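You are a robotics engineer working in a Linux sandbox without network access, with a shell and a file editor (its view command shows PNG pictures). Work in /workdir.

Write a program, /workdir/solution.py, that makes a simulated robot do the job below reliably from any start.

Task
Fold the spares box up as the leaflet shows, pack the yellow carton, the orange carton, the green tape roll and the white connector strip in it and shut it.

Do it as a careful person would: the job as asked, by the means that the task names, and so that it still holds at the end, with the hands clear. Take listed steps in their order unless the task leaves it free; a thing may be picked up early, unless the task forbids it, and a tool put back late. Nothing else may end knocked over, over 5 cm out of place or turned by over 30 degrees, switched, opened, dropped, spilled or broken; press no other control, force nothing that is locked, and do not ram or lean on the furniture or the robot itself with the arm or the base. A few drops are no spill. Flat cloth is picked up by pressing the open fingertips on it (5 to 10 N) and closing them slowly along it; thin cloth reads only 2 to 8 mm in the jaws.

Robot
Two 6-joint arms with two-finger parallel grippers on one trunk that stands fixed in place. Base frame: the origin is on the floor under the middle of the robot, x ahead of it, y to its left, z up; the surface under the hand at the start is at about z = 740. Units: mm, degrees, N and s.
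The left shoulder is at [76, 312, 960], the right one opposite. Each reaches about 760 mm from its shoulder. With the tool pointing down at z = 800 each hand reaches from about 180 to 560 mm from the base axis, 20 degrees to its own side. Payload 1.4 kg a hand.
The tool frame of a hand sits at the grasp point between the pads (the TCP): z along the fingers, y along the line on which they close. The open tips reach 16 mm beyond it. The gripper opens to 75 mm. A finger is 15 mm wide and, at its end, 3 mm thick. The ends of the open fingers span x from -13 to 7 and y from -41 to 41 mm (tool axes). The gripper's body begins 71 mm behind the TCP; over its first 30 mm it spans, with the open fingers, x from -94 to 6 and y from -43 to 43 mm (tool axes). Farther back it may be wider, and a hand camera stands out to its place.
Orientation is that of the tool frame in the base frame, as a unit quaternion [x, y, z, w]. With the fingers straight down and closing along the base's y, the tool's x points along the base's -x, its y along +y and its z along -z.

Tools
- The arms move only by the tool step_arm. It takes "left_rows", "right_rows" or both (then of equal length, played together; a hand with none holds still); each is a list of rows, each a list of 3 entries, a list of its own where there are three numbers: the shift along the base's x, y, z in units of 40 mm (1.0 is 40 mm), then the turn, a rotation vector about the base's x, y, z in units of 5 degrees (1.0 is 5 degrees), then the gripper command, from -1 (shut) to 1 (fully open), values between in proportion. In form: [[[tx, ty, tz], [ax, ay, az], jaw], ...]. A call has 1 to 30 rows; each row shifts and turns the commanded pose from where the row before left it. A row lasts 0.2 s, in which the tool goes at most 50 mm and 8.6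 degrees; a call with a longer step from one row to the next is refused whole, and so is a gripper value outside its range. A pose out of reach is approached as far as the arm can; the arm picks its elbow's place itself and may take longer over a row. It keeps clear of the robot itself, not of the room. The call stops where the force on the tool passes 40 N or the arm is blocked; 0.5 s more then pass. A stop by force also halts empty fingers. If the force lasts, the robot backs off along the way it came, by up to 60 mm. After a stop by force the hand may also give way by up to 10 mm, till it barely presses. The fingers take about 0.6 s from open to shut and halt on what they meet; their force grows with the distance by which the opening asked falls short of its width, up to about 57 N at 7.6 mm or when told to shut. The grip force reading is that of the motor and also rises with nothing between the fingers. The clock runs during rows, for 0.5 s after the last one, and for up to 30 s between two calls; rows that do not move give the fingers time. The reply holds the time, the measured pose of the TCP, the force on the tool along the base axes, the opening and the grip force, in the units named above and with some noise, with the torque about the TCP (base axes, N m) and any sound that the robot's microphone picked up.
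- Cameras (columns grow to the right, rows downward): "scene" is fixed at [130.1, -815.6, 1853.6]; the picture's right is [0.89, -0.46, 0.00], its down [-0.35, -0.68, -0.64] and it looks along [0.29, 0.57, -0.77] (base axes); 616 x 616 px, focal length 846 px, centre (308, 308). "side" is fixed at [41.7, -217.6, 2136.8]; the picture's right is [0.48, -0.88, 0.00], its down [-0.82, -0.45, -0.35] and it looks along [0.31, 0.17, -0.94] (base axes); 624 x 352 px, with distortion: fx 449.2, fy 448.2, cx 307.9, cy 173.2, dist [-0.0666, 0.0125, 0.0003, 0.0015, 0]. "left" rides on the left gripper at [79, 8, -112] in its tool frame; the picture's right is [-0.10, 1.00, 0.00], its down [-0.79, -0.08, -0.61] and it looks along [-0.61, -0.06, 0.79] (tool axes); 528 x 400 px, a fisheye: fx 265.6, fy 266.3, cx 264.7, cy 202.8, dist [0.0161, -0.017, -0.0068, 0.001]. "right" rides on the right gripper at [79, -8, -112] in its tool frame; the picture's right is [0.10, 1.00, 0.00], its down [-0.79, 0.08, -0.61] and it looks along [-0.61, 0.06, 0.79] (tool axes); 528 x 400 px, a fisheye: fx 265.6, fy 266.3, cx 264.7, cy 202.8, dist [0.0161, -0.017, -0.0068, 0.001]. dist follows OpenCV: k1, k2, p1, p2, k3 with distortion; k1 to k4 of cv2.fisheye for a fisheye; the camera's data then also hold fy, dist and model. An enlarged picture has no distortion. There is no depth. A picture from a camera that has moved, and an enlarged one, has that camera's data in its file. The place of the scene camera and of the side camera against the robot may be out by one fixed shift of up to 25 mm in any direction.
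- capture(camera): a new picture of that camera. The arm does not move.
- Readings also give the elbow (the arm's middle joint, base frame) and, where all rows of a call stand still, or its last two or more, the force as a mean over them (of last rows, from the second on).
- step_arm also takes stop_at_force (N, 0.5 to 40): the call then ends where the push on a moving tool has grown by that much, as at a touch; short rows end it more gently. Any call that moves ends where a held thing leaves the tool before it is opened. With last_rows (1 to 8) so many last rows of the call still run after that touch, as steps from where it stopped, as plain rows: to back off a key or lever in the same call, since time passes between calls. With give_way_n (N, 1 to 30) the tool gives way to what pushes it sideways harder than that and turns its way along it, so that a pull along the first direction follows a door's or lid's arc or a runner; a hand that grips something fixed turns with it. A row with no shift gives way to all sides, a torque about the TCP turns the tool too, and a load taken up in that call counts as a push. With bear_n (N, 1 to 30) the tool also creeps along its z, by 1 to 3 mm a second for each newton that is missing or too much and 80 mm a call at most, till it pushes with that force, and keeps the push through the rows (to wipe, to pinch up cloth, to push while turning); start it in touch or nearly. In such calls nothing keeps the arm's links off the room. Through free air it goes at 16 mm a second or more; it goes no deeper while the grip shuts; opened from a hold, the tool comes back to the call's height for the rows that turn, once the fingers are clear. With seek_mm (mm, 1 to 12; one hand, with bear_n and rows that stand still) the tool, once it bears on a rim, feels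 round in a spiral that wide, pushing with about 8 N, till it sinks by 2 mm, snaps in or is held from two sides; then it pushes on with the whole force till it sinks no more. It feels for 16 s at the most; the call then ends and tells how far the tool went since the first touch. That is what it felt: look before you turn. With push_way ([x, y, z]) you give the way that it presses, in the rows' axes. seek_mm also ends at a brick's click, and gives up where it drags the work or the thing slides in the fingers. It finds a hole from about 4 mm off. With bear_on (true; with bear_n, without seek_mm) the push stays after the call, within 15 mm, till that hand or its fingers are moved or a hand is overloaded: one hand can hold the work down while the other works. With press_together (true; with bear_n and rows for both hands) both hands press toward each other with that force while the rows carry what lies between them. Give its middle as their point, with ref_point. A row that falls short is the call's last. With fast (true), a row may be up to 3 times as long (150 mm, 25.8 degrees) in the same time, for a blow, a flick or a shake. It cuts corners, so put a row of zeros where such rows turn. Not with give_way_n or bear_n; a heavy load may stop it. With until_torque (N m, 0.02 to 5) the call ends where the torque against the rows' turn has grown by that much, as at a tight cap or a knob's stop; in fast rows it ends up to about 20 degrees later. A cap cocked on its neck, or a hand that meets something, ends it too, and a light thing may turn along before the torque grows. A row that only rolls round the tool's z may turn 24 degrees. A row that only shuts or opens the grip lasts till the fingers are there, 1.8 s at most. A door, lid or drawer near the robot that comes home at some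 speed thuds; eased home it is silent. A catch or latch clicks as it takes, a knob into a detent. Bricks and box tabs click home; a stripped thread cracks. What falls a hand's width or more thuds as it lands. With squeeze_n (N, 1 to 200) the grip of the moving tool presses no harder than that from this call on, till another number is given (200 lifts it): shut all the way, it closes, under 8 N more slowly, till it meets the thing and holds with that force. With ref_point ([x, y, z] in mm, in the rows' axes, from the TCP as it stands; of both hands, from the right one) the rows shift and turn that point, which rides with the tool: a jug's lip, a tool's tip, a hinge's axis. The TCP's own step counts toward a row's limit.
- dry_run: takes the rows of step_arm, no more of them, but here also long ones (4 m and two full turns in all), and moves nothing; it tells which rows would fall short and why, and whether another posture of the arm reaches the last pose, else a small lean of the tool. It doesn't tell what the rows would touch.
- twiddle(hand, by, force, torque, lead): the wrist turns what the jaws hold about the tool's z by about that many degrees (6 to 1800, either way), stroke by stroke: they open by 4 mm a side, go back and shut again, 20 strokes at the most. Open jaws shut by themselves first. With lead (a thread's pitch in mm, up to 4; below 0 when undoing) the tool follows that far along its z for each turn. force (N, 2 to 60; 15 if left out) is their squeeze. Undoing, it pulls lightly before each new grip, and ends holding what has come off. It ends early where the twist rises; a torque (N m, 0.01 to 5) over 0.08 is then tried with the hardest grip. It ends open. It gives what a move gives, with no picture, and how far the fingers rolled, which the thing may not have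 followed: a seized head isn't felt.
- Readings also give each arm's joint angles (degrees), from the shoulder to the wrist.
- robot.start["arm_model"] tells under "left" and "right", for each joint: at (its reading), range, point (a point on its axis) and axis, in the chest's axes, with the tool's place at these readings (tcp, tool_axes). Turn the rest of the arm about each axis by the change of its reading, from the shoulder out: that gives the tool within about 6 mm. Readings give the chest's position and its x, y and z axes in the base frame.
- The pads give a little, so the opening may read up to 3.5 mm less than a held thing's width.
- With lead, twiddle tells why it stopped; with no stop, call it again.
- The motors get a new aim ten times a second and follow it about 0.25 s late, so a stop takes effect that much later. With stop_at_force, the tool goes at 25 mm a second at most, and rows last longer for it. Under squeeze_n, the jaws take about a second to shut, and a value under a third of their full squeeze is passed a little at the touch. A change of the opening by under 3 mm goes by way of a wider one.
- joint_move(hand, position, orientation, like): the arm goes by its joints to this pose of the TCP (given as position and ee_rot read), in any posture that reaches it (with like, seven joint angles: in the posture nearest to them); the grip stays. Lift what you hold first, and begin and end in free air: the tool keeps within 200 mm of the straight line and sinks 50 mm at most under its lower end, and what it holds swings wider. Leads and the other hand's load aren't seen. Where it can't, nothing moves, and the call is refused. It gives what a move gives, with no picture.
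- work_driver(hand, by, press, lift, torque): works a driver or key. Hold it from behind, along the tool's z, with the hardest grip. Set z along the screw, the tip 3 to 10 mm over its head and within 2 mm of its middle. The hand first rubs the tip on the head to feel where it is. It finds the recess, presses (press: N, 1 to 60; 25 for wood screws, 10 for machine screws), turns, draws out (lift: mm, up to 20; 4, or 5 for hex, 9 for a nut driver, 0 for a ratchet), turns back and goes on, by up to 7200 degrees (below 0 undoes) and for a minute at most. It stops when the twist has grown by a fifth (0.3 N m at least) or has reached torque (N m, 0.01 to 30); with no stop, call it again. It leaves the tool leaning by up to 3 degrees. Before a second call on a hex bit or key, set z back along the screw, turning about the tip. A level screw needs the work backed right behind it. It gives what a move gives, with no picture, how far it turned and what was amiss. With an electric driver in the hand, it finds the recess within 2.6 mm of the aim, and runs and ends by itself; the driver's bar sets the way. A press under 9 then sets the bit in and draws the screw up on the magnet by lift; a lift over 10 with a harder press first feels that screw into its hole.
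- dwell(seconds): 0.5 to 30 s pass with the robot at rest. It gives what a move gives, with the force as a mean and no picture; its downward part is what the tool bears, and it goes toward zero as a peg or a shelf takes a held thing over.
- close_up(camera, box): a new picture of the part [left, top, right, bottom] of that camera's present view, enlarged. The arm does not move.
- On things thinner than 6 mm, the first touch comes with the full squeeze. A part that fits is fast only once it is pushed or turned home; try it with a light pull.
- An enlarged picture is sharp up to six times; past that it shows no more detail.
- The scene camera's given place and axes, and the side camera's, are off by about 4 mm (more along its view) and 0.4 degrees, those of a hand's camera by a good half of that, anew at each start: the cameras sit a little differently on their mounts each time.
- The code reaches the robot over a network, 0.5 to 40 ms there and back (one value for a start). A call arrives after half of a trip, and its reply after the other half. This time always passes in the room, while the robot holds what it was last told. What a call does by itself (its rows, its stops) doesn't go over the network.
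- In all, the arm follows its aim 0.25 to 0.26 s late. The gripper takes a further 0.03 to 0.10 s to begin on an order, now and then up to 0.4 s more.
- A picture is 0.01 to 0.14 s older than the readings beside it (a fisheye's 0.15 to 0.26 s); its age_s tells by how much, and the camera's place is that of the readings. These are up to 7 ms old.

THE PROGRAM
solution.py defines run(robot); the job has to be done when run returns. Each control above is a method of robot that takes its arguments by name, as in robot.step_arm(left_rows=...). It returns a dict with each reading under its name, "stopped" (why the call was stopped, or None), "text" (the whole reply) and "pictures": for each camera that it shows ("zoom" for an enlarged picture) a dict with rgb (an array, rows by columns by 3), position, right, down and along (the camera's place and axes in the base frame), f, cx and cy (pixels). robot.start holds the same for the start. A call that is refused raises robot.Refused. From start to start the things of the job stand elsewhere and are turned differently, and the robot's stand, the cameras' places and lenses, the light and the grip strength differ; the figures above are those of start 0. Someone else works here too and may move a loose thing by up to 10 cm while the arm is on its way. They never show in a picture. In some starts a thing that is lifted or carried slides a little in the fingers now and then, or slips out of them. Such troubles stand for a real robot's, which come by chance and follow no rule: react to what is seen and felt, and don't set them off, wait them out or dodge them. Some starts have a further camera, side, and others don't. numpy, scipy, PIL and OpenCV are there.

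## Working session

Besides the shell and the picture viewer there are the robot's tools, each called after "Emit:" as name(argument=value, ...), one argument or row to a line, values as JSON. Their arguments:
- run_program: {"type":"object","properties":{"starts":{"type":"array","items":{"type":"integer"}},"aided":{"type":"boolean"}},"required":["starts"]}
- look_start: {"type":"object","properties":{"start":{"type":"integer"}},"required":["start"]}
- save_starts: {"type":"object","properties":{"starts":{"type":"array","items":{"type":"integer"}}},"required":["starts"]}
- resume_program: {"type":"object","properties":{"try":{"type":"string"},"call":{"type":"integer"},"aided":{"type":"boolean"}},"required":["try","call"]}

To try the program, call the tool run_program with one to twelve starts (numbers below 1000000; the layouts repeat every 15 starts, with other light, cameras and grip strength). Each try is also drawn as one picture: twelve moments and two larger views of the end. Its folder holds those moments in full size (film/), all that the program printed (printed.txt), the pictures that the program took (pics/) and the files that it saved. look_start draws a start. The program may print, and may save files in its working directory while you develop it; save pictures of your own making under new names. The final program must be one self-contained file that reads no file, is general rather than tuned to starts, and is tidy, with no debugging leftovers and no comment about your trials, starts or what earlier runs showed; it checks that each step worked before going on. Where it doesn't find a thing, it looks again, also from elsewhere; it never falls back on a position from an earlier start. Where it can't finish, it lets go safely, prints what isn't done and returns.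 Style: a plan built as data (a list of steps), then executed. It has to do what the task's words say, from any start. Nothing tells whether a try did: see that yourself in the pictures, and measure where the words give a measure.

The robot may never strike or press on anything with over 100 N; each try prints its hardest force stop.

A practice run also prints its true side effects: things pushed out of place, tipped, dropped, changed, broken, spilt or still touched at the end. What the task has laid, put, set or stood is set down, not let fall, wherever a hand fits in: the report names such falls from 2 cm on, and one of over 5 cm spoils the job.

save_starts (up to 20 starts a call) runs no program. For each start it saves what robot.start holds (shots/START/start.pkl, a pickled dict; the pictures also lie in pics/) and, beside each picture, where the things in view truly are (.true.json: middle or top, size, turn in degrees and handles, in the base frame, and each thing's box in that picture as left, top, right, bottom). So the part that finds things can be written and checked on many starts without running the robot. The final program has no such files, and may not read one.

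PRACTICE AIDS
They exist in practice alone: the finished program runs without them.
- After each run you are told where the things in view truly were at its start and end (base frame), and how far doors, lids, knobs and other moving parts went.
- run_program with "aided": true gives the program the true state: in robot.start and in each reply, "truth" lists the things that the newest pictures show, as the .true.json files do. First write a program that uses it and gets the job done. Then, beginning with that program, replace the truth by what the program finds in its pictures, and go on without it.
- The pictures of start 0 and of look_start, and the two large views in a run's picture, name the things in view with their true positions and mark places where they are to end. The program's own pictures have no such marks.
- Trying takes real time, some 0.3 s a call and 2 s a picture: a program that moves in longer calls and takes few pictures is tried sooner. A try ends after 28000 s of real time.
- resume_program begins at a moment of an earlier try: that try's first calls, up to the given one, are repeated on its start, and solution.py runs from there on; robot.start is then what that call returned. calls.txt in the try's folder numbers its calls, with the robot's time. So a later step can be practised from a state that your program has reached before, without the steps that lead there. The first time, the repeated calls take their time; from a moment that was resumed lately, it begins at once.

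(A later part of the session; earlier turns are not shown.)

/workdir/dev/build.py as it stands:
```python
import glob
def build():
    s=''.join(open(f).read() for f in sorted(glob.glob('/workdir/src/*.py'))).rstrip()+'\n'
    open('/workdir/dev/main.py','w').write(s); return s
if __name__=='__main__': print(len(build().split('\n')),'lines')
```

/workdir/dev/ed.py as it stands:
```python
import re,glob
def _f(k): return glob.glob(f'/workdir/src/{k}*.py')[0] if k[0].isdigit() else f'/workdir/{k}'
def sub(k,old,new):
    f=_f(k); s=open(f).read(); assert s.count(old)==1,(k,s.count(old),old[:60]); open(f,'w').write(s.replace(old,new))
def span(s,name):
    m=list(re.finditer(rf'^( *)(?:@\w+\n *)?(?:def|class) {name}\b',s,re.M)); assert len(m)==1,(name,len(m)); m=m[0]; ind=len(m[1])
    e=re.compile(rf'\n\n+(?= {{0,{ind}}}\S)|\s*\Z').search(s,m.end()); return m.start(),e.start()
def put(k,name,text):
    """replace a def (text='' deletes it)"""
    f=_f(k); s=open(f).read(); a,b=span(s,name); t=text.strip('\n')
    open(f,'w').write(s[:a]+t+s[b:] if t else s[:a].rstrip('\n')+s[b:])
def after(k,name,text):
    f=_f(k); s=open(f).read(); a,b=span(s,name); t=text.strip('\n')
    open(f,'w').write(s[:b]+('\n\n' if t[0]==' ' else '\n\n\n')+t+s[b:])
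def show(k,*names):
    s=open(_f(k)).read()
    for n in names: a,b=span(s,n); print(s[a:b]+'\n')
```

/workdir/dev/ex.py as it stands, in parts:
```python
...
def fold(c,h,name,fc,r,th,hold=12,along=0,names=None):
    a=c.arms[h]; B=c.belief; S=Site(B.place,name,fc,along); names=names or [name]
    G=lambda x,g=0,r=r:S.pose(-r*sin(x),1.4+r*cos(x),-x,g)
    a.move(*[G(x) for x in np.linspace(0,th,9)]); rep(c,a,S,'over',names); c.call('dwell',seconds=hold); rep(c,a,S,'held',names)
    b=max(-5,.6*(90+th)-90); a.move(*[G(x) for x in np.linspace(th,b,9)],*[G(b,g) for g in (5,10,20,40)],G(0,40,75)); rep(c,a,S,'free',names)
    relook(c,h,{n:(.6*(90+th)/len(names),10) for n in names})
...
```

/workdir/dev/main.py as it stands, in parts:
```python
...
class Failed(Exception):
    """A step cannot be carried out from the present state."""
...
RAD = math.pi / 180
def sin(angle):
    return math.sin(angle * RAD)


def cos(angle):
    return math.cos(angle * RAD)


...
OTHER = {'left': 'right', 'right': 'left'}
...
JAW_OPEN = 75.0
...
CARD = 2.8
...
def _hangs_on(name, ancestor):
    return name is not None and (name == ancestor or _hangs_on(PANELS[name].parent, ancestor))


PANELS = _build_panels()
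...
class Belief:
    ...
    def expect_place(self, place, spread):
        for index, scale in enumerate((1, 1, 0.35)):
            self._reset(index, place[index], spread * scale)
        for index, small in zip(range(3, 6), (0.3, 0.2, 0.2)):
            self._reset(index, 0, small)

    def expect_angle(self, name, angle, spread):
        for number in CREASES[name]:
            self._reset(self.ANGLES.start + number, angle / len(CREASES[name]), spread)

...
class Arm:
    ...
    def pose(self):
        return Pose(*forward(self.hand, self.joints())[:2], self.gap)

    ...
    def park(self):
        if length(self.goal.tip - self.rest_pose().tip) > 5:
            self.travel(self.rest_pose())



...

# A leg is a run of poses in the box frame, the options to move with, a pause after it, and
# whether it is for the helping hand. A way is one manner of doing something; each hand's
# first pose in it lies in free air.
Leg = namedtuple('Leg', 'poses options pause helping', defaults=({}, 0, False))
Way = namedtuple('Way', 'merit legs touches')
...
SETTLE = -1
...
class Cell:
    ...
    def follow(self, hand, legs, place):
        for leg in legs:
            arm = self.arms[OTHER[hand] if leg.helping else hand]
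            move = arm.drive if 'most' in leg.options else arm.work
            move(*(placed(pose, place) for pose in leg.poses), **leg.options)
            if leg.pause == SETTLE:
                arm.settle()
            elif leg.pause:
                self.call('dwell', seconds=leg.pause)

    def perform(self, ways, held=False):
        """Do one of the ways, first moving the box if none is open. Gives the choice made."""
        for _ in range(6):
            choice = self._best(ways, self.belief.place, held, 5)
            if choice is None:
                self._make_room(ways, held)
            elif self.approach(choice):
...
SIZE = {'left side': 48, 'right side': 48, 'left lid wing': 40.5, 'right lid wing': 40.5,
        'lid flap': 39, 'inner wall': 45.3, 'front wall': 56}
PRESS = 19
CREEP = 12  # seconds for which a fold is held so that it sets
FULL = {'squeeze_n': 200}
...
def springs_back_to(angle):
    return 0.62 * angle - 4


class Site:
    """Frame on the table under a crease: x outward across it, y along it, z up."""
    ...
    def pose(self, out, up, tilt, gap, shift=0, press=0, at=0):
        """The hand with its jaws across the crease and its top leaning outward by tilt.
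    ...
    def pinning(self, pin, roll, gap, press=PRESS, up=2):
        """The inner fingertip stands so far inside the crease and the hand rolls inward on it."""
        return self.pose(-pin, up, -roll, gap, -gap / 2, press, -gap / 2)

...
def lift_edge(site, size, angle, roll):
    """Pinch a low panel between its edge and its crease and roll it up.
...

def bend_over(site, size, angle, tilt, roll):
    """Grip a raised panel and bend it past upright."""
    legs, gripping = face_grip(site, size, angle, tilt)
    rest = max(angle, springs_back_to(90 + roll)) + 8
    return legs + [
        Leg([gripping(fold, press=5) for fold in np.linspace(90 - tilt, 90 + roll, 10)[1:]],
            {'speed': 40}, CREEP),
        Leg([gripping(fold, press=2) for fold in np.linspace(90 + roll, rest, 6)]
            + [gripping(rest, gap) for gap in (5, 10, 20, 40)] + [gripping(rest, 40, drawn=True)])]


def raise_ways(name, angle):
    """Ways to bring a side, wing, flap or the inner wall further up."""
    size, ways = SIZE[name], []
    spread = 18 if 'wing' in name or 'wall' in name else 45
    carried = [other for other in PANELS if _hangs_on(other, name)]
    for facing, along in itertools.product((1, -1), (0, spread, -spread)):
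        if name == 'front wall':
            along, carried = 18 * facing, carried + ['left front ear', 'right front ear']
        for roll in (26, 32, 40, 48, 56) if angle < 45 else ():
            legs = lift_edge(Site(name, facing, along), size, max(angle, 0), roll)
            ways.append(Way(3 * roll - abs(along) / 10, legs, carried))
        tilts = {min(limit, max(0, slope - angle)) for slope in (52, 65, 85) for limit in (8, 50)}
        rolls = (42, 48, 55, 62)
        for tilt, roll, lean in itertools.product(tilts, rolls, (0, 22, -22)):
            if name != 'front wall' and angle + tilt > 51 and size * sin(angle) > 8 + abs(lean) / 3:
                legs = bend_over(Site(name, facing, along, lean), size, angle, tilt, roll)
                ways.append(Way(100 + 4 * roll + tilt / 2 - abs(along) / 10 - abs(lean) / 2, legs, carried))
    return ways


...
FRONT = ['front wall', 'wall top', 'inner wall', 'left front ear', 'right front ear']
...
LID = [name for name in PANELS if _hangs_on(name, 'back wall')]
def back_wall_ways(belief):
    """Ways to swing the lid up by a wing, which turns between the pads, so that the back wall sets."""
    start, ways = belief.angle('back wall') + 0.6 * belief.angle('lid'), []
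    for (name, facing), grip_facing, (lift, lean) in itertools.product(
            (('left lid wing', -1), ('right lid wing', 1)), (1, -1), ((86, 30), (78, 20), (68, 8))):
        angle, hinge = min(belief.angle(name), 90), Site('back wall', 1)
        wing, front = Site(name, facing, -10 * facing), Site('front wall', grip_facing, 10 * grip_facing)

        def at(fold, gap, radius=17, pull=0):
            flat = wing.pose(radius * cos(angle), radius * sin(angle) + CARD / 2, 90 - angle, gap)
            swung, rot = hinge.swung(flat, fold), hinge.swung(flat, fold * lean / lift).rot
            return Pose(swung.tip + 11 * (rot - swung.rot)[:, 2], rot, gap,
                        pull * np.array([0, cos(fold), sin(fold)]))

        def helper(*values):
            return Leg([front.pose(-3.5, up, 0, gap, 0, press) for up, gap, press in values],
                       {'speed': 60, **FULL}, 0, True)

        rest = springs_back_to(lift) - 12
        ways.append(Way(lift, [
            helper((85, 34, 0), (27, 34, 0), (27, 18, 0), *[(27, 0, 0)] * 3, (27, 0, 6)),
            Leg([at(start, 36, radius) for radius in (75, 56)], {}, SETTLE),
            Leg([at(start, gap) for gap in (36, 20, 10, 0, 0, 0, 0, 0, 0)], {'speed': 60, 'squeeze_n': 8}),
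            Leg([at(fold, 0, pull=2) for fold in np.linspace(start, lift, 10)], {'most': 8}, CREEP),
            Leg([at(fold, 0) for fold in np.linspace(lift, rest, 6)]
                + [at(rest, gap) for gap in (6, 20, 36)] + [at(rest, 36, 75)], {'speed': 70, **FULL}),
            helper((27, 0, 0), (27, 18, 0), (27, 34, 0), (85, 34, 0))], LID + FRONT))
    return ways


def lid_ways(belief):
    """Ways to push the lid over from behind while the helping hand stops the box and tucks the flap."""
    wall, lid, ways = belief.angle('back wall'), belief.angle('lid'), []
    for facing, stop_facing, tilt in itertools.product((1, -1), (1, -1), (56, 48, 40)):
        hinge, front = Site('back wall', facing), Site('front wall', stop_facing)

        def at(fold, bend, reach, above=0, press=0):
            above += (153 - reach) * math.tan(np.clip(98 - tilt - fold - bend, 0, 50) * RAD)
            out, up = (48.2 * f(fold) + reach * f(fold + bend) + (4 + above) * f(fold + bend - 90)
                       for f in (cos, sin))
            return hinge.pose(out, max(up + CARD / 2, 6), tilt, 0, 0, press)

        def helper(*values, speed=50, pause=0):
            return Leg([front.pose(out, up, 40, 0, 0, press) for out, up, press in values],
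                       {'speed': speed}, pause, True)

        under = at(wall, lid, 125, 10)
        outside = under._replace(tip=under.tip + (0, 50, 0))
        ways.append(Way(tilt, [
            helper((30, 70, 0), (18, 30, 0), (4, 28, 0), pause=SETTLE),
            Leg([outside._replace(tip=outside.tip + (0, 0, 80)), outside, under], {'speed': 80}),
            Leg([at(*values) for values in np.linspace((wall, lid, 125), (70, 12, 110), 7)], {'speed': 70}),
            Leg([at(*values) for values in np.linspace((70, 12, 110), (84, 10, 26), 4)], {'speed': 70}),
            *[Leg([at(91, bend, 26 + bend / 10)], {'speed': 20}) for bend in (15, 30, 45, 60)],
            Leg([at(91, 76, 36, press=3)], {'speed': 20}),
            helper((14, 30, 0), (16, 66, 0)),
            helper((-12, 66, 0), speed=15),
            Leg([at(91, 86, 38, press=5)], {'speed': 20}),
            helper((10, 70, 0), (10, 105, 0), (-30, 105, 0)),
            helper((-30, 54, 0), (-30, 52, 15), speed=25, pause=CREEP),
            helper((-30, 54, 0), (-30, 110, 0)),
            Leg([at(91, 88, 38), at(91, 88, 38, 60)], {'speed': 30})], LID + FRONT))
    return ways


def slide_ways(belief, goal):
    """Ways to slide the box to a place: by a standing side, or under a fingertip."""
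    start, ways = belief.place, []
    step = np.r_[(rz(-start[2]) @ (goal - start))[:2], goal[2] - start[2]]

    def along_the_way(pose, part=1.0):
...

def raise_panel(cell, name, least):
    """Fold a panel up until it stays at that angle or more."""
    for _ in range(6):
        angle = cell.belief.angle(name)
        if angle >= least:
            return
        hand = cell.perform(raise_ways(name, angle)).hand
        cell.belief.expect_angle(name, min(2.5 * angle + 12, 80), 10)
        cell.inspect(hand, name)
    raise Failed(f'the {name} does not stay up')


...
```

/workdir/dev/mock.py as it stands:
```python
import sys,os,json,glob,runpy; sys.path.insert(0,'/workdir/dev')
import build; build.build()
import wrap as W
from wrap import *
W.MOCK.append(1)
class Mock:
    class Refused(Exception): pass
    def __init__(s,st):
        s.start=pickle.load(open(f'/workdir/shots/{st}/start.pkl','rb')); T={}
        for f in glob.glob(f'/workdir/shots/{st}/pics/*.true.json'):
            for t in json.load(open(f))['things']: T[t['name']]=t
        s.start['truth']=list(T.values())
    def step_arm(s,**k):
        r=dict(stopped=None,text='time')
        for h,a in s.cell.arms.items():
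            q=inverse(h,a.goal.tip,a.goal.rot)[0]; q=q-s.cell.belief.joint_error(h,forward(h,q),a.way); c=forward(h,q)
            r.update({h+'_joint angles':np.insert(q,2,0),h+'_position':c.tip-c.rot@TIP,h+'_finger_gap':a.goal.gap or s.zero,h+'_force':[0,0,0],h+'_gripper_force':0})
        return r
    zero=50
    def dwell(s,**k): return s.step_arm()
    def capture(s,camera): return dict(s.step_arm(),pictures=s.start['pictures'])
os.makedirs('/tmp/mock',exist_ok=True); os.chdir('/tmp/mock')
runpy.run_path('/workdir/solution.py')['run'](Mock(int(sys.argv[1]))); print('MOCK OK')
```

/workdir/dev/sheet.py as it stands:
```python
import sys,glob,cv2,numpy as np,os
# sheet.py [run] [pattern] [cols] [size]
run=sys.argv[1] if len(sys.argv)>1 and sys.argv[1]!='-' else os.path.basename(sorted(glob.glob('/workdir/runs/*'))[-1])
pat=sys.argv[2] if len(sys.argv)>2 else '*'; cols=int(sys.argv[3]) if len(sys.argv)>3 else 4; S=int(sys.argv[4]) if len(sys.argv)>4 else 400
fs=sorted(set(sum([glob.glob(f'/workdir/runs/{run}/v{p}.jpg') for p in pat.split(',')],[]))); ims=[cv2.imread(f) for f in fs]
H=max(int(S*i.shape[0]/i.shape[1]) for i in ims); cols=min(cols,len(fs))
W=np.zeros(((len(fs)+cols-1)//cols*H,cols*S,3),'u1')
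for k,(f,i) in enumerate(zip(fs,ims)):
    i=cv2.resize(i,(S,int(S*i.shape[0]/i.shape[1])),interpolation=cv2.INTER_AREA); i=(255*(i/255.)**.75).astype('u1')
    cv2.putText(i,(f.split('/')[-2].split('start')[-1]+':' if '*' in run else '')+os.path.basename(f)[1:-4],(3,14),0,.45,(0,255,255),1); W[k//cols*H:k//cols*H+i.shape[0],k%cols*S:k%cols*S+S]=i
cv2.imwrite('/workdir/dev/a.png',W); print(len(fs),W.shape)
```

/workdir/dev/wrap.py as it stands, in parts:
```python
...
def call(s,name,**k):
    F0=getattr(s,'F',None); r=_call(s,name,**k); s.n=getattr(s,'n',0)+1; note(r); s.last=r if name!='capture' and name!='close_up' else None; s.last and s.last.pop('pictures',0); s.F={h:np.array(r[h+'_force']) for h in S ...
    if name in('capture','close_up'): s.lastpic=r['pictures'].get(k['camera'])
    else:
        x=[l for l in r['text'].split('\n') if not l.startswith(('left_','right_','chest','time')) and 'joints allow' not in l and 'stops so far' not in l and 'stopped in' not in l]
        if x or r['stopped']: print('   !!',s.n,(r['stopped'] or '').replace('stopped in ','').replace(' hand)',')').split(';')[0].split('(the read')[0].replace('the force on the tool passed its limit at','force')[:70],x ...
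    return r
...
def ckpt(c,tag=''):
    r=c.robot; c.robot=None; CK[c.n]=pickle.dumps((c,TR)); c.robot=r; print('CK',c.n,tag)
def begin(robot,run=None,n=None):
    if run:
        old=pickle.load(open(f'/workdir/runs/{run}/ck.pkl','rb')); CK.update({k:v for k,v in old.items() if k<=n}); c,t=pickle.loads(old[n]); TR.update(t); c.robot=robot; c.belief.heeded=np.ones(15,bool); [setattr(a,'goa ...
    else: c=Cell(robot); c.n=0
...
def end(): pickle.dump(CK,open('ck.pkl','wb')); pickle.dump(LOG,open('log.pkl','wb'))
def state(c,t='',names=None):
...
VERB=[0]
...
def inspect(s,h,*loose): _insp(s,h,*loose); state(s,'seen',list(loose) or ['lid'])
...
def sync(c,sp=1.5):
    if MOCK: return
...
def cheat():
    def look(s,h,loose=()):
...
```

View /workdir/dev/a.png

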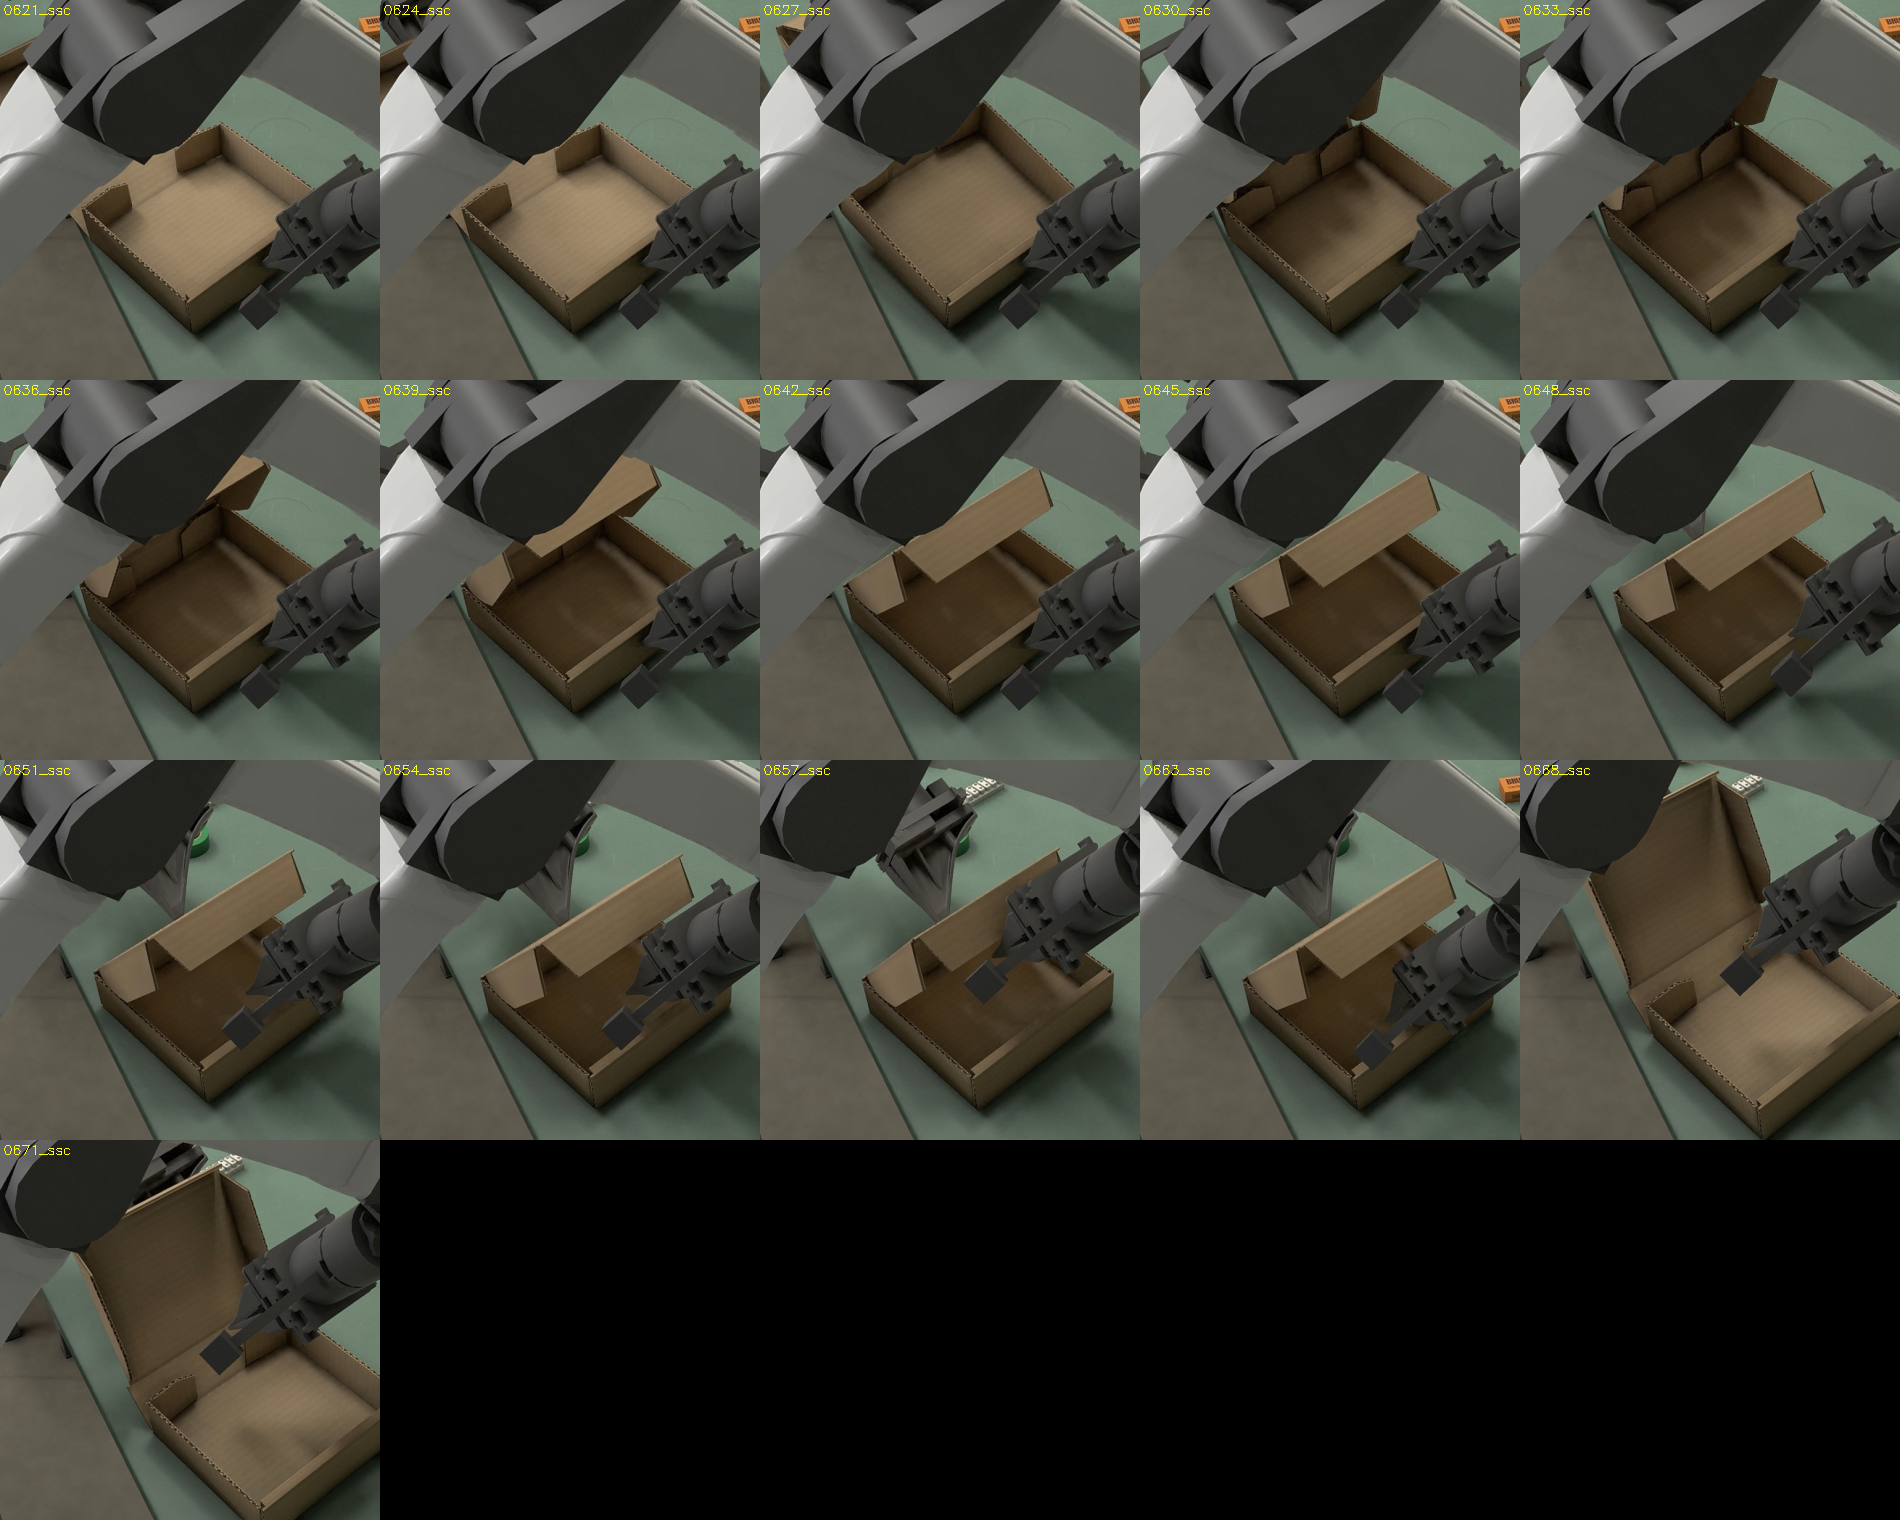

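```bash
cd /workdir/dev && python3 - <<'EOF'
from ed import *
after('70','bend_over','''
def press_over(site, size, angle, fold):
    """Pin the card down with one finger and lay a steep panel over with the other."""
    pin, roll = 34, 26

    def at(bend, tilt, press=PRESS, up=2, clear=0):
        by_edge = pin * cos(tilt) + size * cos(bend - tilt)
        by_face = (pin * sin(bend) + CARD / 2 * (1 + cos(bend))) / sin(bend - tilt)
        return site.pinning(pin, tilt, min(max(by_edge, by_face) + clear, JAW_OPEN), press, up)

    first = np.clip(angle - 45, 3, 20)
    rest = springs_back_to(fold)
    return [Leg([at(angle, first, 0, up, 14) for up in (size + 16, 8)], {'speed': 70}, SETTLE),
            Leg([at(angle, first, press, 2, 14) for press in (0, PRESS)], {'speed': 15, **FULL}),
            Leg([at(*values) for values in np.linspace((angle, first), (110, roll), 6)]
                + [at(bend, roll) for bend in ((110 + fold) / 2, fold, fold)], {'squeeze_n': 22}, CREEP),
            Leg([at(rest, roll, 10), at(rest, 15, 5, 2, 12), at(rest, 15, 0, 8, 12),
                 at(rest, 15, 0, size + 16, 12)], FULL)]
''')
put('70','raise_ways','''
def raise_ways(name, angle, fold):
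    """Ways to bring a side, wing, flap or wall further toward the given fold."""
    size, ways = SIZE[name], []
    spread = 18 if 'wing' in name or 'wall' in name else 45
    carried = [other for other in PANELS if _hangs_on(other, name)]

    def offer(reached, cost, legs):
        if springs_back_to(reached) > angle + 4 or reached >= fold:
            ways.append(Way(3 * min(reached, fold) - cost - abs(along) / 10, legs, carried))

    for facing, along in itertools.product((1, -1), (0, spread, -spread)):
        for roll in (26, 32, 40, 48, 56) if angle < 45 else ():
            offer(angle + roll, 0, lift_edge(Site(name, facing, along), size, max(angle, 0), roll))
        tilts = {min(limit, max(0, slope - angle)) for slope in (52, 65, 85) for limit in (8, 50)}
        rolls = {min(roll, fold - 90) for roll in (5, 25, 45, 62)}
        for lean in (0, 22, -22) if fold > 90 else ():
            site = Site(name, facing, along, lean)
            for tilt, roll in itertools.product(tilts, rolls):
                if angle < 50 and angle + tilt > 51 and size * sin(angle) > 8 + abs(lean) / 3:
                    offer(90 + roll, (abs(lean) - tilt) / 2, bend_over(site, size, angle, tilt, roll))
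            if angle > 46:
                offer(fold, abs(lean), press_over(site, size, angle, fold))
    return ways
''')
put('80','raise_panel','''
def raise_panel(cell, name, least, fold):
    """Fold a panel over so far that it stays at the least angle or more."""
    for _ in range(8):
        angle = cell.belief.angle(name)
        if angle >= least:
            return
        hand = cell.perform(raise_ways(name, angle, fold)).hand
        cell.belief.expect_angle(name, min(2.5 * angle + 12, springs_back_to(fold)), 10)
        cell.inspect(hand, name)
    raise Failed(f'the {name} does not stay up')
''')
sub('70',"""            Leg([at(91, 76, 36, press=3)], {'speed': 20}),
            helper((14, 30, 0), (16, 66, 0)),
            helper((-12, 66, 0), speed=15),
            Leg([at(91, 86, 38, press=5)], {'speed': 20}),
            helper((10, 70, 0), (10, 105, 0), (-30, 105, 0)),
            helper((-30, 54, 0), (-30, 52, 15), speed=25, pause=CREEP),
""","""            Leg([front.pose(45, 45, 40, 0), front.pose(65, 150, 30, 40), tuck(46, 80)], {}, 0, True),
            Leg([tuck(34, 80), tuck(23, 85)], {'speed': 50}, SETTLE, True),
            Leg([tuck(22, 112)], {'speed': 20}, 0, True),
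            Leg([tuck(15, 112), tuck(8, 112)], {'speed': 30}, 0, True),
            Leg([at(91, 84, 38), at(91, 86, 38, press=4)], {'speed': 20}),
            Leg([front.pose(-8, 85, 25, 40), front.pose(-20, 95, 40, 0)], {'speed': 40}, 0, True),
            helper((-30, 54, 0), (-30, 52, 15), speed=25, pause=CREEP),
""")
sub('70',"""        under = at(wall, lid, 125, 10)
""","""        def tuck(rise, flap):
            out = 153.3 * cos(rise) + 23 * cos(flap - rise) - 163 + CARD / 2
            return front.pose(out, 49.6 + 153.3 * sin(rise) - 23 * sin(flap - rise), 38 - rise, 40, 20)

        under = at(wall, lid, 125, 10)
""")
sub('70',"'squeeze_n': 8","'squeeze_n': 5")
EOF
cd /workdir && cat > solution.py <<'EOF'
import sys
sys.path.insert(0,'/workdir/dev')
from wrap import *
def run(robot):
  c=begin(robot,'076_start14',569); B=c.belief; cheat()
  try:
    VERB[:]=[190,'side']
    h=c.perform(raise_ways('left lid wing',81,156)).hand; sync(c); c.inspect(h,'left lid wing'); ckpt(c)
    h=c.perform(back_wall_ways(B)).hand
    B.expect_angle('back wall',30,5); B.expect_angle('lid',-5,5); sync(c); c.arms[OTHER[h]].park(); c.inspect(h,'lid'); ckpt(c)
    VERB[:]=[170,'side','scene']
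    c.perform(lid_ways(B)); print(c.clicks); state(c); ckpt(c)
  finally: end()
EOF
python3 dev/mock.py 14 | tail -3 | cut -c1-200
```

```text
631  389,-110,12 /443,-263,-14 t0 fw=90/0 wt=75/? iw=179/? bw=30/0 l=-5/? lf=90/? rs=89/? rfe=90/? rbe=79/? rlw=90/? ls=89/0 lfe=90/0 lbe=82/0 llw=81/? [119. 160.]
CK 631 
MOCK OK
```

Emit:
resume_program(
  try="076_start14",
  call=569,
  aided=true,
)

```text
start 14: the program ran to its end; ended at 1404 s after 131 calls; force stops 0; side effects: sb box flap is still touched; picture: runs/077_start14/film.png
truly, at the start (base frame, mm): spares box middle [443.0, -263.0, 741.0], turned -14.0 degrees; yellow carton middle [357.0, 113.0, 749.0], turned 131.0 degrees; spares box inside top [443.0, -261.0, 743.0], turned -14.0 degrees; orange carton middle [723.0, 91.0, 749.0], turned -16.0 degrees; green tape roll middle [465.0, 114.0, 749.0], turned 155.0 degrees; white connector strip middle [542.0, 188.0, 748.0], turned -163.0 degrees; brass thumb nut middle [355.0, 515.0, 747.0], turned -90.0 degrees; spares box left side middle [335.0, -236.0, 741.0], turned to 0.0 degrees (shut 90.0, open 0.0); rusty burr middle [355.0, 425.0, 755.0], turned -90.0 degrees; ring burr middle [355.0, 590.0, 752.0], turned -90.0 degrees; coffee grinder middle [495.0, 515.0, 808.0], turned -90.0 degrees; spares box left back ear middle [361.0, -134.0, 741.0], turned to 0.0 degrees (shut 90.0, open 0.0); spares box back wall middle [468.0, -160.0, 741.0], turned to -0.0 degrees (shut 90.0, open 0.0); spares box left front ear middle [309.0, -341.0, 741.0], turned to -0.0 degrees (shut 90.0, open 0.0); spares box front wall middle [417.0, -366.0, 741.0], turned to -0.0 degrees (shut 90.0, open 0.0); new burr middle [400.0, 355.0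, 755.0], turned -90.0 degrees
truly, at the end (base frame, mm): spares box middle [373.0, -114.0, 741.0], turned 5.0 degrees; yellow carton middle [331.0, 196.0, 749.0], turned 103.0 degrees; spares box inside top [373.0, -112.0, 743.0], turned 5.0 degrees; orange carton middle [723.0, 91.0, 749.0], turned -16.0 degrees; green tape roll middle [466.0, 116.0, 749.0], turned 152.0 degrees; white connector strip middle [542.0, 188.0, 748.0], turned -163.0 degrees; spares box lid flap middle [377.0, -175.0, 834.0], turned to 90.9 degrees (shut 90.0, open 0.0); spares box lid middle [371.0, -98.0, 821.0], turned to 71.1 degrees (shut 90.0, open 0.0); spares box wall top middle [379.0, -192.0, 791.0], turned to 73.4 degrees (shut 90.0, open 0.0); spares box back wall middle [366.0, -30.0, 766.0], turned to 84.5 degrees (shut 90.0, open 0.0); spares box inner wall middle [379.0, -188.0, 768.0], turned to 105.4 degrees (shut 90.0, open 0.0); spares box front wall middle [379.0, -195.0, 766.0], turned to 89.7 degrees (shut 90.0, open 0.0); spares box left lid wing middle [290.0, -115.0, 805.0], turned to 87.4 degrees (shut 90.0, open 0.0); spares box left back ear middle [307.0, -40.0, 766.0], turned to 89.2 degrees (shut 90.0, open 0.0); spares box left front ear middle [322.0, -197.0, 766.0], turned to 89.6 degrees (shut 90.0, open 0.0); spares box right lid wing middle [454.0, -102.0, 805.0], turned to 89.8 degrees (shut 90.0, open 0.0)
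truly, parts that move: spares box left side turns from 90 (shut) to 0 (open) degrees: 0 at the start, 0 to 89.3 on the way, 88.9 at the end; spares box left back ear turns from 90 (shut) to 0 (open) degrees: 0 at the start, 0 to 90.1 on the way, 89.2 at the end; spares box back wall turns from 90 (shut) to 0 (open) degrees: -0 at the start, -0 to 90.5 on the way, 84.5 at the end; spares box left front ear turns from 90 (shut) to 0 (open) degrees: -0 at the start, -0 to 90 on the way, 89.6 at the end; spares box front wall turns from 90 (shut) to 0 (open) degrees: -0 at the start, -0 to 90.5 on the way, 89.7 at the end; spares box wall top turns from 90 (shut) to 0 (open) degrees: 75.3 at the start, 73.4 to 75.4 on the way, 73.4 at the end; spares box inner wall turns from 90 (shut) to 0 (open) degrees: 103.6 at the start, 103.6 to 105.9 on the way, 105.4 at the end; spares box right side turns from 90 (shut) to 0 (open) degrees: 88.6 at the start, 88.3 to 88.6 on the way, 88.3 at the end
585   l g65/0N(-6,7,4) llw81 | g19/0N(-5,3,3) llw143 | g53/0N(-2,4,-4) llw85
587 seen 387,-111,12 /390,-111,13 t0 llw=85/85 [101. 122.]
CK 587 
597   r g44/0N(-3,-3,-1) ls89 | g2/60N(-3,-5,-1) ls89 | g44/0N(3,1,3) ls89
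   NOFIT 599 [32. 87.]
599 seen 367,-111,4 /369,-115,3 t0 ls=89/89 [32. 87.]
629   l g8/60N(-3,-1,-2) l-2 lf90 llw85 | g2/10N(2,5,-3) l-2 lf90 llw84 | g4/7N(-1,-3,4)F-1,-3,1 bw58 l13 lf90 llw87 | g36/0N(-5,-6,-4) l15 lf90 llw83 | g34/0N(0,-1,0) l15 lf90 llw83
633 seen 370,-118,5 /367,-117,4 t0 l=15/15 [100. 147.]
CK 633 
   NOFIT 638 [33. 93.]
700   l g0/46N(-4,-1,-1) l15 lf90 rlw90 llw83 | g0/46N(-4,0,-3) bw35 l27 lf90 rlw90 llw83 | g0/45N(-2,0,3) bw65 l48 rlw90 llw83 | g0/46N(-2,-1,3) bw76 l43 rlw90 llw83 | g0/46N(-2,-1,3) bw82 l41 rlw90 llw83 | g0/47N(-2,-2,5) bw90 l40 rlw90 llw83 | g0/46N(-2,0,6) bw90 l48 rlw90 llw86 | g40/0N(-1,-26,9) bw90 l39 lf117 rlw90 llw85 | g39/0N(-2,-19,1) bw84 l71 lf122 rlw90 | g40/0N(-3,-8,-4) bw85 l75 lf123 llw87 | g0/47N(3,2,11) bw90 l72 lf123 llw87 | g0/46N(-2,-2,-2) bw90 l86 lf93 llw88 | g0/46N(-4,-4,-10) bw90 l92 lf90 llw88 | g0/46N(0,0,-1) bw90 l92 lf90 rlw90 llw88 | g0/46N(-1,-2,-4) bw84 l71 lf91 rlw90 llw87
1
700  368,-117,4 /373,-114,5 t0 fw=90/90 wt=73/73 iw=179/105 bw=19/84 l=15/71 lf=90/91 rs=88/? rfe=90/? rbe=80/? rlw=90/90 ls=89/? lfe=90/90 lbe=84/89 llw=83/87 [33. 93.]
CK 700
```

```bash
cd /workdir && python3 dev/sheet.py - '06[6-9]*_ssc,07*_ssc' 5 380
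```

```text
11 (1140, 1900, 3)
```

View /workdir/dev/a.png

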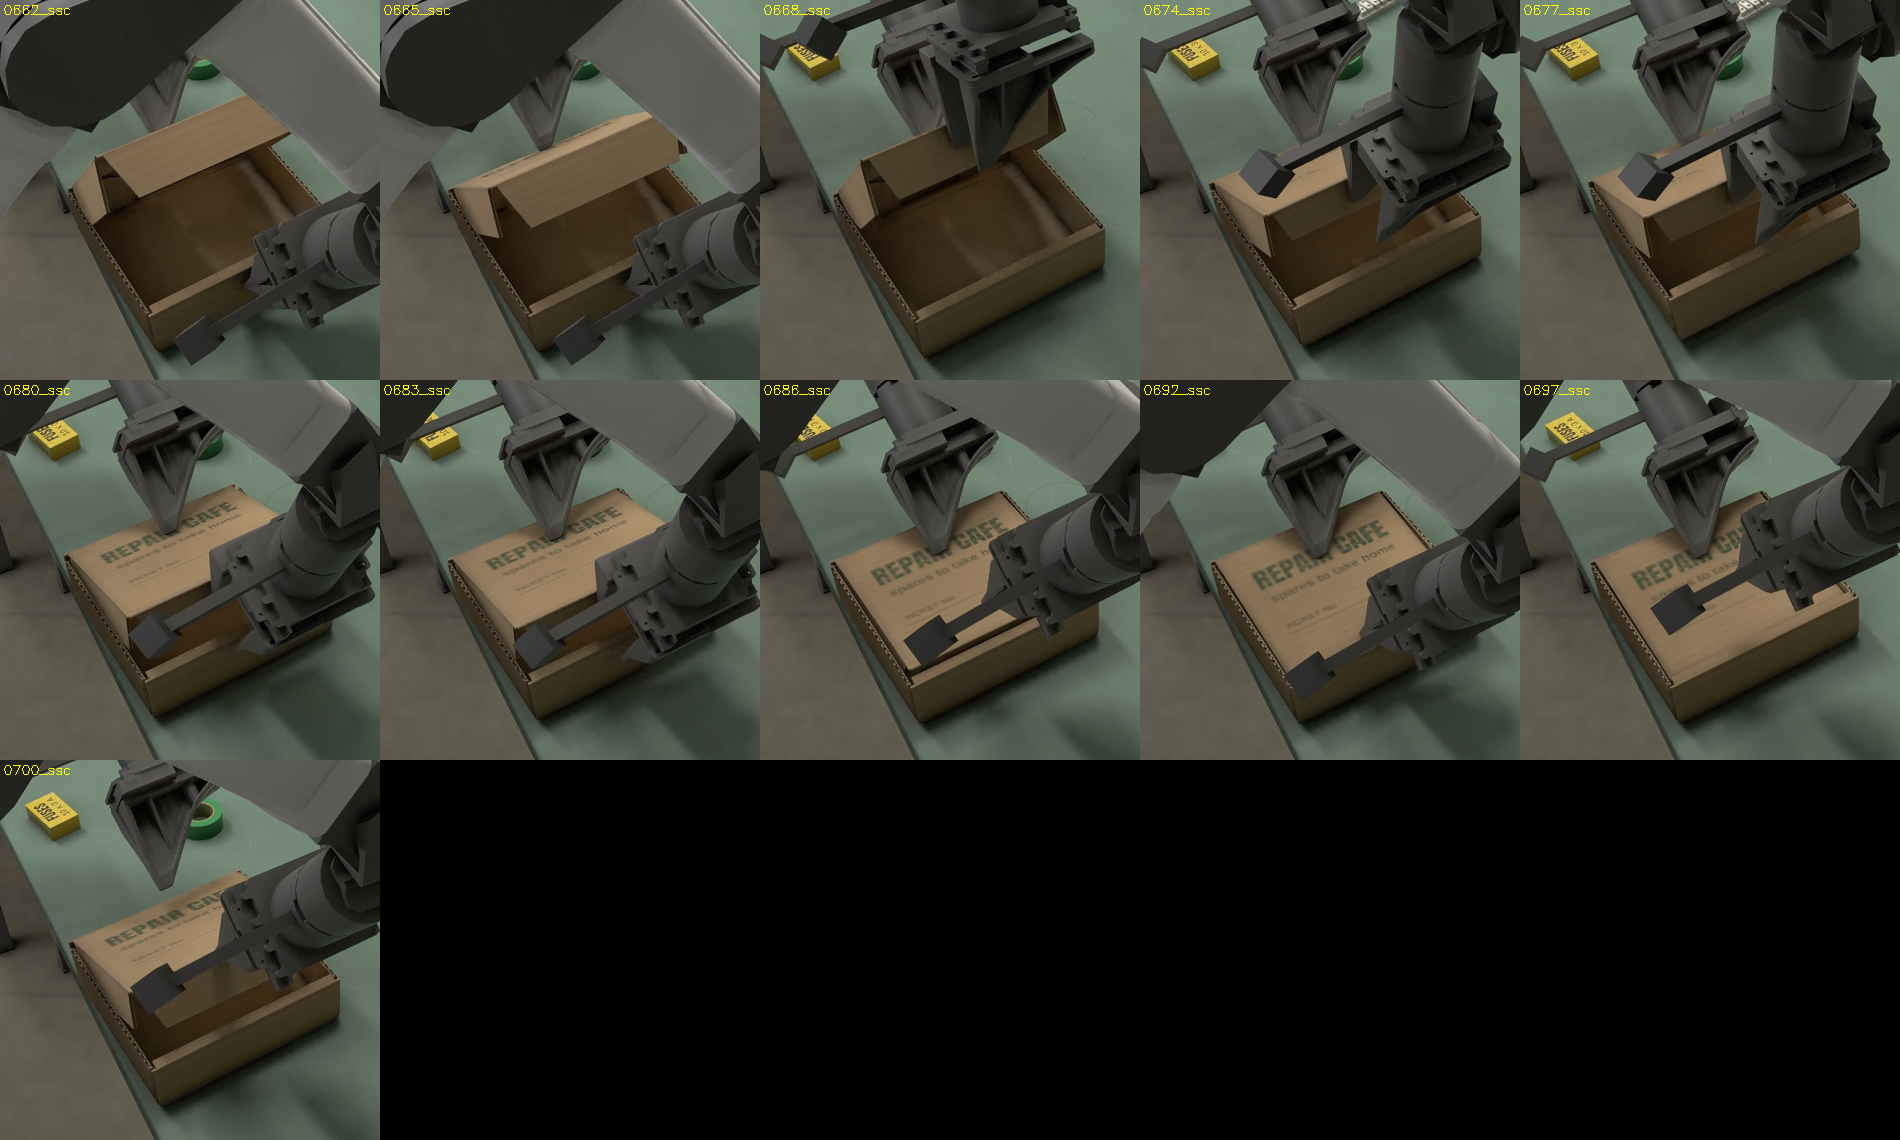

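```bash
cd /workdir/dev && python3 - <<'EOF'
from ed import *
put('70','lid_ways','''
def lid_ways(belief):
    """Ways to push the lid over from behind while the helping hand stops the box and tucks the flap.

    The push comes near the lid's crease, so that the back wall is upright when the wings go in.
    """
    wall, lid, ways = belief.angle('back wall'), belief.angle('lid'), []
    for facing, stop_facing, tilt in itertools.product((1, -1), (1, -1), (56, 48, 40)):
        hinge, front = Site('back wall', facing), Site('front wall', stop_facing)

        def at(fold, bend, reach, above=0, press=0):
            above += (153 - reach) * math.tan(np.clip(98 - tilt - fold - bend, 0, 50) * RAD)
            out, up = (48.2 * f(fold) + reach * f(fold + bend) + (3 + above) * f(fold + bend - 90)
                       for f in (cos, sin))
            return hinge.pose(out, max(up + CARD / 2, 6), tilt, 0, 0, press)

        def run(first, last, count):
            return [at(*values) for values in np.linspace(first, last, count)]

        def tuck(rise, flap):
            return front.pose(153.3 * cos(rise) + 24 * cos(flap - rise) - 161.6,
                              153.3 * sin(rise) - 24 * sin(flap - rise) + 49.6, 40 - rise, 40, 20)

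        under = at(wall, lid, 125, 10)
        ways.append(Way(tilt, [
            Leg([front.pose(out, up, 30, 0) for out, up in ((30, 70), (18, 30), (4, 28))], {}, SETTLE, True),
            Leg([under._replace(tip=under.tip + step) for step in ((0, 50, 80), (0, 50, 0), 0)]),
            Leg(run((wall, lid, 125), (66, 12, 100), 6) + run((66, 12, 100), (84, 10, 26), 4), {'speed': 70}),
            Leg(run((91, 15, 26), (91, 45, 30), 3), {'speed': 20}),
            Leg(run((91, 50, 36), (90, 62, 70), 5), {'speed': 25, 'most': 6}),
            Leg([at(90, 62, 70)]),
            Leg([front.pose(40, 45, 30, 0), front.pose(60, 130, 20, 40), front.pose(20, 165, 5, 40)],
                {}, 0, True, {'back wall': 89, 'lid': 62}),
            Leg([tuck(38, 60), tuck(30, 60), tuck(23, 62)], {'speed': 50}, SETTLE, True),
            Leg([tuck(22, 108), tuck(15, 108), tuck(9, 106)], {'speed': 25}, 0, True),
            Leg([at(90, 82, 74), at(90, 84, 75, press=3)], {'speed': 40}),
            Leg([front.pose(0, 90, 30, 40), front.pose(20, 110, 10, 40)], {'speed': 60}, 0, True),
            Leg([at(90, 91, 77), at(90, 92, 78, press=12)], {'speed': 25}, CREEP),
            Leg([at(90, 90, 78), at(90, 90, 78, 60)], {'speed': 30})], LID + FRONT))
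    return ways
''')
sub('60',"""# A leg is a run of poses in the box frame, the options to move with, a pause after it, and
# whether it is for the helping hand. A way is one manner of doing something; each hand's
# first pose in it lies in free air.
Leg = namedtuple('Leg', 'poses options pause helping', defaults=({}, 0, False))""",
"""# A leg is a run of poses in the box frame, the options to move with, a pause after it, whether
# it is for the helping hand, and the folds with which that hand then looks for the box.
# A way is one manner of doing something; each hand's first pose in it lies in free air.
Leg = namedtuple('Leg', 'poses options pause helping sees', defaults=({}, 0, False, {}))""")
sub('60',"""                self.call('dwell', seconds=leg.pause)
""","""                self.call('dwell', seconds=leg.pause)
            if leg.sees:
                self.belief.expect_place(place, 8)
                for name, angle in leg.sees.items():
                    self.belief.expect_angle(name, angle, 5)
                self.look(arm.hand)
                place = self.belief.place
""")
EOF
cd /workdir && cat > solution.py <<'EOF'
import sys
sys.path.insert(0,'/workdir/dev')
from wrap import *
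def run(robot):
  c=begin(robot,'074_start14',466); B=c.belief; cheat()
  try:
    raise_panel(c,'left lid wing',84,160); raise_panel(c,'lid flap',52,105); ckpt(c)
    VERB[:]=[190,'side']
    h=c.perform(back_wall_ways(B)).hand
    B.expect_angle('back wall',25,5); B.expect_angle('lid',10,5); sync(c); c.arms[OTHER[h]].park(); c.inspect(h,'lid'); ckpt(c)
    VERB[:]=[170,'side','scene']
    h=c.perform(lid_ways(B)).hand; sync(c); c.arms[h].park(); c.call('dwell',seconds=30); c.inspect(OTHER[h],'lid'); state(c); ckpt(c)
  finally: end()
EOF
python3 dev/mock.py 14 | tail -1 | cut -c1-200
```

```text
CK 510 Traceback (most recent call last):
  File "/workdir/dev/mock.py", line 23, in <module>
    runpy.run_path('/workdir/solution.py')['run'](Mock(int(sys.argv[1]))); print('MOCK OK')
    ~~~~~~~~~~~~~~~~~~~~~~~~~~~~~~~~~~~~~~~~~~~~~^^^^^^^^^^^^^^^^^^^^^^^^
  File "/workdir/solution.py", line 9, in run
    h=c.perform(back_wall_ways(B)).hand
      ~~~~~~~~~^^^^^^^^^^^^^^^^^^^
  File "/workdir/dev/main.py", line 1019, in perform
    self._make_room(ways, held)
    ~~~~~~~~~~~~~~~^^^^^^^^^^^^
  File "/workdir/dev/main.py", line 1040, in _make_room
    raise Failed('there is no place for the box from which the step can be done')
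main.Failed: there is no place for the box from which the step can be done
```

Emit:
resume_program(
  try="074_start14",
  call=466,
  aided=true,
)

```text
start 14: the program crashed; ended at 1121 s after 44 calls; force stops 1, the hardest at 40 N; side effects: none; picture: runs/078_start14/film.png
truly, at the start (base frame, mm): spares box middle [443.0, -263.0, 741.0], turned -14.0 degrees; yellow carton middle [357.0, 113.0, 749.0], turned 131.0 degrees; spares box inside top [443.0, -261.0, 743.0], turned -14.0 degrees; orange carton middle [723.0, 91.0, 749.0], turned -16.0 degrees; green tape roll middle [465.0, 114.0, 749.0], turned 155.0 degrees; white connector strip middle [542.0, 188.0, 748.0], turned -163.0 degrees; brass thumb nut middle [355.0, 515.0, 747.0], turned -90.0 degrees; spares box left side middle [335.0, -236.0, 741.0], turned to 0.0 degrees (shut 90.0, open 0.0); rusty burr middle [355.0, 425.0, 755.0], turned -90.0 degrees; ring burr middle [355.0, 590.0, 752.0], turned -90.0 degrees; coffee grinder middle [495.0, 515.0, 808.0], turned -90.0 degrees; spares box left back ear middle [361.0, -134.0, 741.0], turned to 0.0 degrees (shut 90.0, open 0.0); spares box back wall middle [468.0, -160.0, 741.0], turned to -0.0 degrees (shut 90.0, open 0.0); spares box left front ear middle [309.0, -341.0, 741.0], turned to -0.0 degrees (shut 90.0, open 0.0); spares box front wall middle [417.0, -366.0, 741.0], turned to -0.0 degrees (shut 90.0, open 0.0); new burr middle [400.0, 355.0, 755.0], turned -90.0 degrees
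truly, at the end (base frame, mm): spares box middle [457.0, -258.0, 741.0], turned 12.0 degrees; yellow carton middle [357.0, 113.0, 749.0], turned 131.0 degrees; spares box inside top [456.0, -257.0, 743.0], turned 12.0 degrees; orange carton middle [723.0, 91.0, 749.0], turned -16.0 degrees; green tape roll middle [465.0, 114.0, 749.0], turned 155.0 degrees; white connector strip middle [542.0, 188.0, 748.0], turned -163.0 degrees; spares box lid flap middle [398.0, 28.0, 758.0], turned to 60.0 degrees (shut 90.0, open 0.0); spares box lid middle [415.0, -56.0, 741.0], turned to -0.0 degrees (shut 90.0, open 0.0); spares box left lid wing middle [335.0, -70.0, 760.0], turned to 92.0 degrees (shut 90.0, open 0.0); spares box right lid wing middle [495.0, -37.0, 760.0], turned to 90.0 degrees (shut 90.0, open 0.0); spares box back wall middle [436.0, -155.0, 741.0], turned to 0.0 degrees (shut 90.0, open 0.0); spares box left side middle [372.0, -276.0, 766.0], turned to 89.5 degrees (shut 90.0, open 0.0); spares box left front ear middle [416.0, -347.0, 766.0], turned to 89.6 degrees (shut 90.0, open 0.0); spares box left back ear middle [382.0, -190.0, 766.0], turned to 82.3 degrees (shut 90.0, open 0.0); spares box right back ear middle [499.0, -164.0, 766.0], turned to 78.5 degrees (shut 90.0, open 0.0); spares box wall top middle [472.0, -335.0, 790.0], turned to 77.9 degrees (shut 90.0, open 0.0)
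truly, parts that move: spares box left side turns from 90 (shut) to 0 (open) degrees: 0 at the start, 0 to 89.7 on the way, 89.5 at the end; spares box left back ear turns from 90 (shut) to 0 (open) degrees: 0 at the start, 0 to 82.7 on the way, 82.3 at the end; spares box back wall turns from 90 (shut) to 0 (open) degrees: -0 at the start, -0.6 to 0.2 on the way, 0 at the end; spares box left front ear turns from 90 (shut) to 0 (open) degrees: -0 at the start, -0 to 89.6 on the way, 89.6 at the end; spares box front wall turns from 90 (shut) to 0 (open) degrees: -0 at the start, -0 to 89.5 on the way, 89.5 at the end; spares box lid turns from 90 (shut) to 0 (open) degrees: -0.2 at the start, -1.1 to 0.1 on the way, -0 at the end; spares box left lid wing turns from 90 (shut) to 0 (open) degrees: 0.3 at the start, 0.3 to 154 on the way, 92 at the end; spares box lid flap turns from 90 (shut) to 0 (open) degrees: 0.5 at the start, 0.5 to 102.5 on the way, 60 at the end
479   r g65 llw81 | g16 llw154 | g52 llw92
481 seen 459,-261,13 /462,-260,14 t0 llw=92/92 [ 94. 135.]
495   r g42 lf1 | g36 lf62 | g54 lf34
497 seen 461,-259,13 /461,-260,13 t0 lf=33/34 [116. 139.]
   NOFIT 500 [15. 55.]
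508   l g2 lf39 | g2 lf102 | g40 lf60
510 seen 457,-257,11 /457,-258,12 t0 lf=59/60 [144. 172.]
CK 510 
Traceback (most recent call last):
  File "solution.py", line 9, in run
    h=c.perform(back_wall_ways(B)).hand
      ~~~~~~~~~^^^^^^^^^^^^^^^^^^^
  File "/workdir/dev/main.py", line 1019, in perform
    self._make_room(ways, held)
    ~~~~~~~~~~~~~~~^^^^^^^^^^^^
  File "/workdir/dev/main.py", line 1040, in _make_room
    raise Failed('there is no place for the box from which the step can be done')
main.Failed: there is no place for the box from which the step can be done
```

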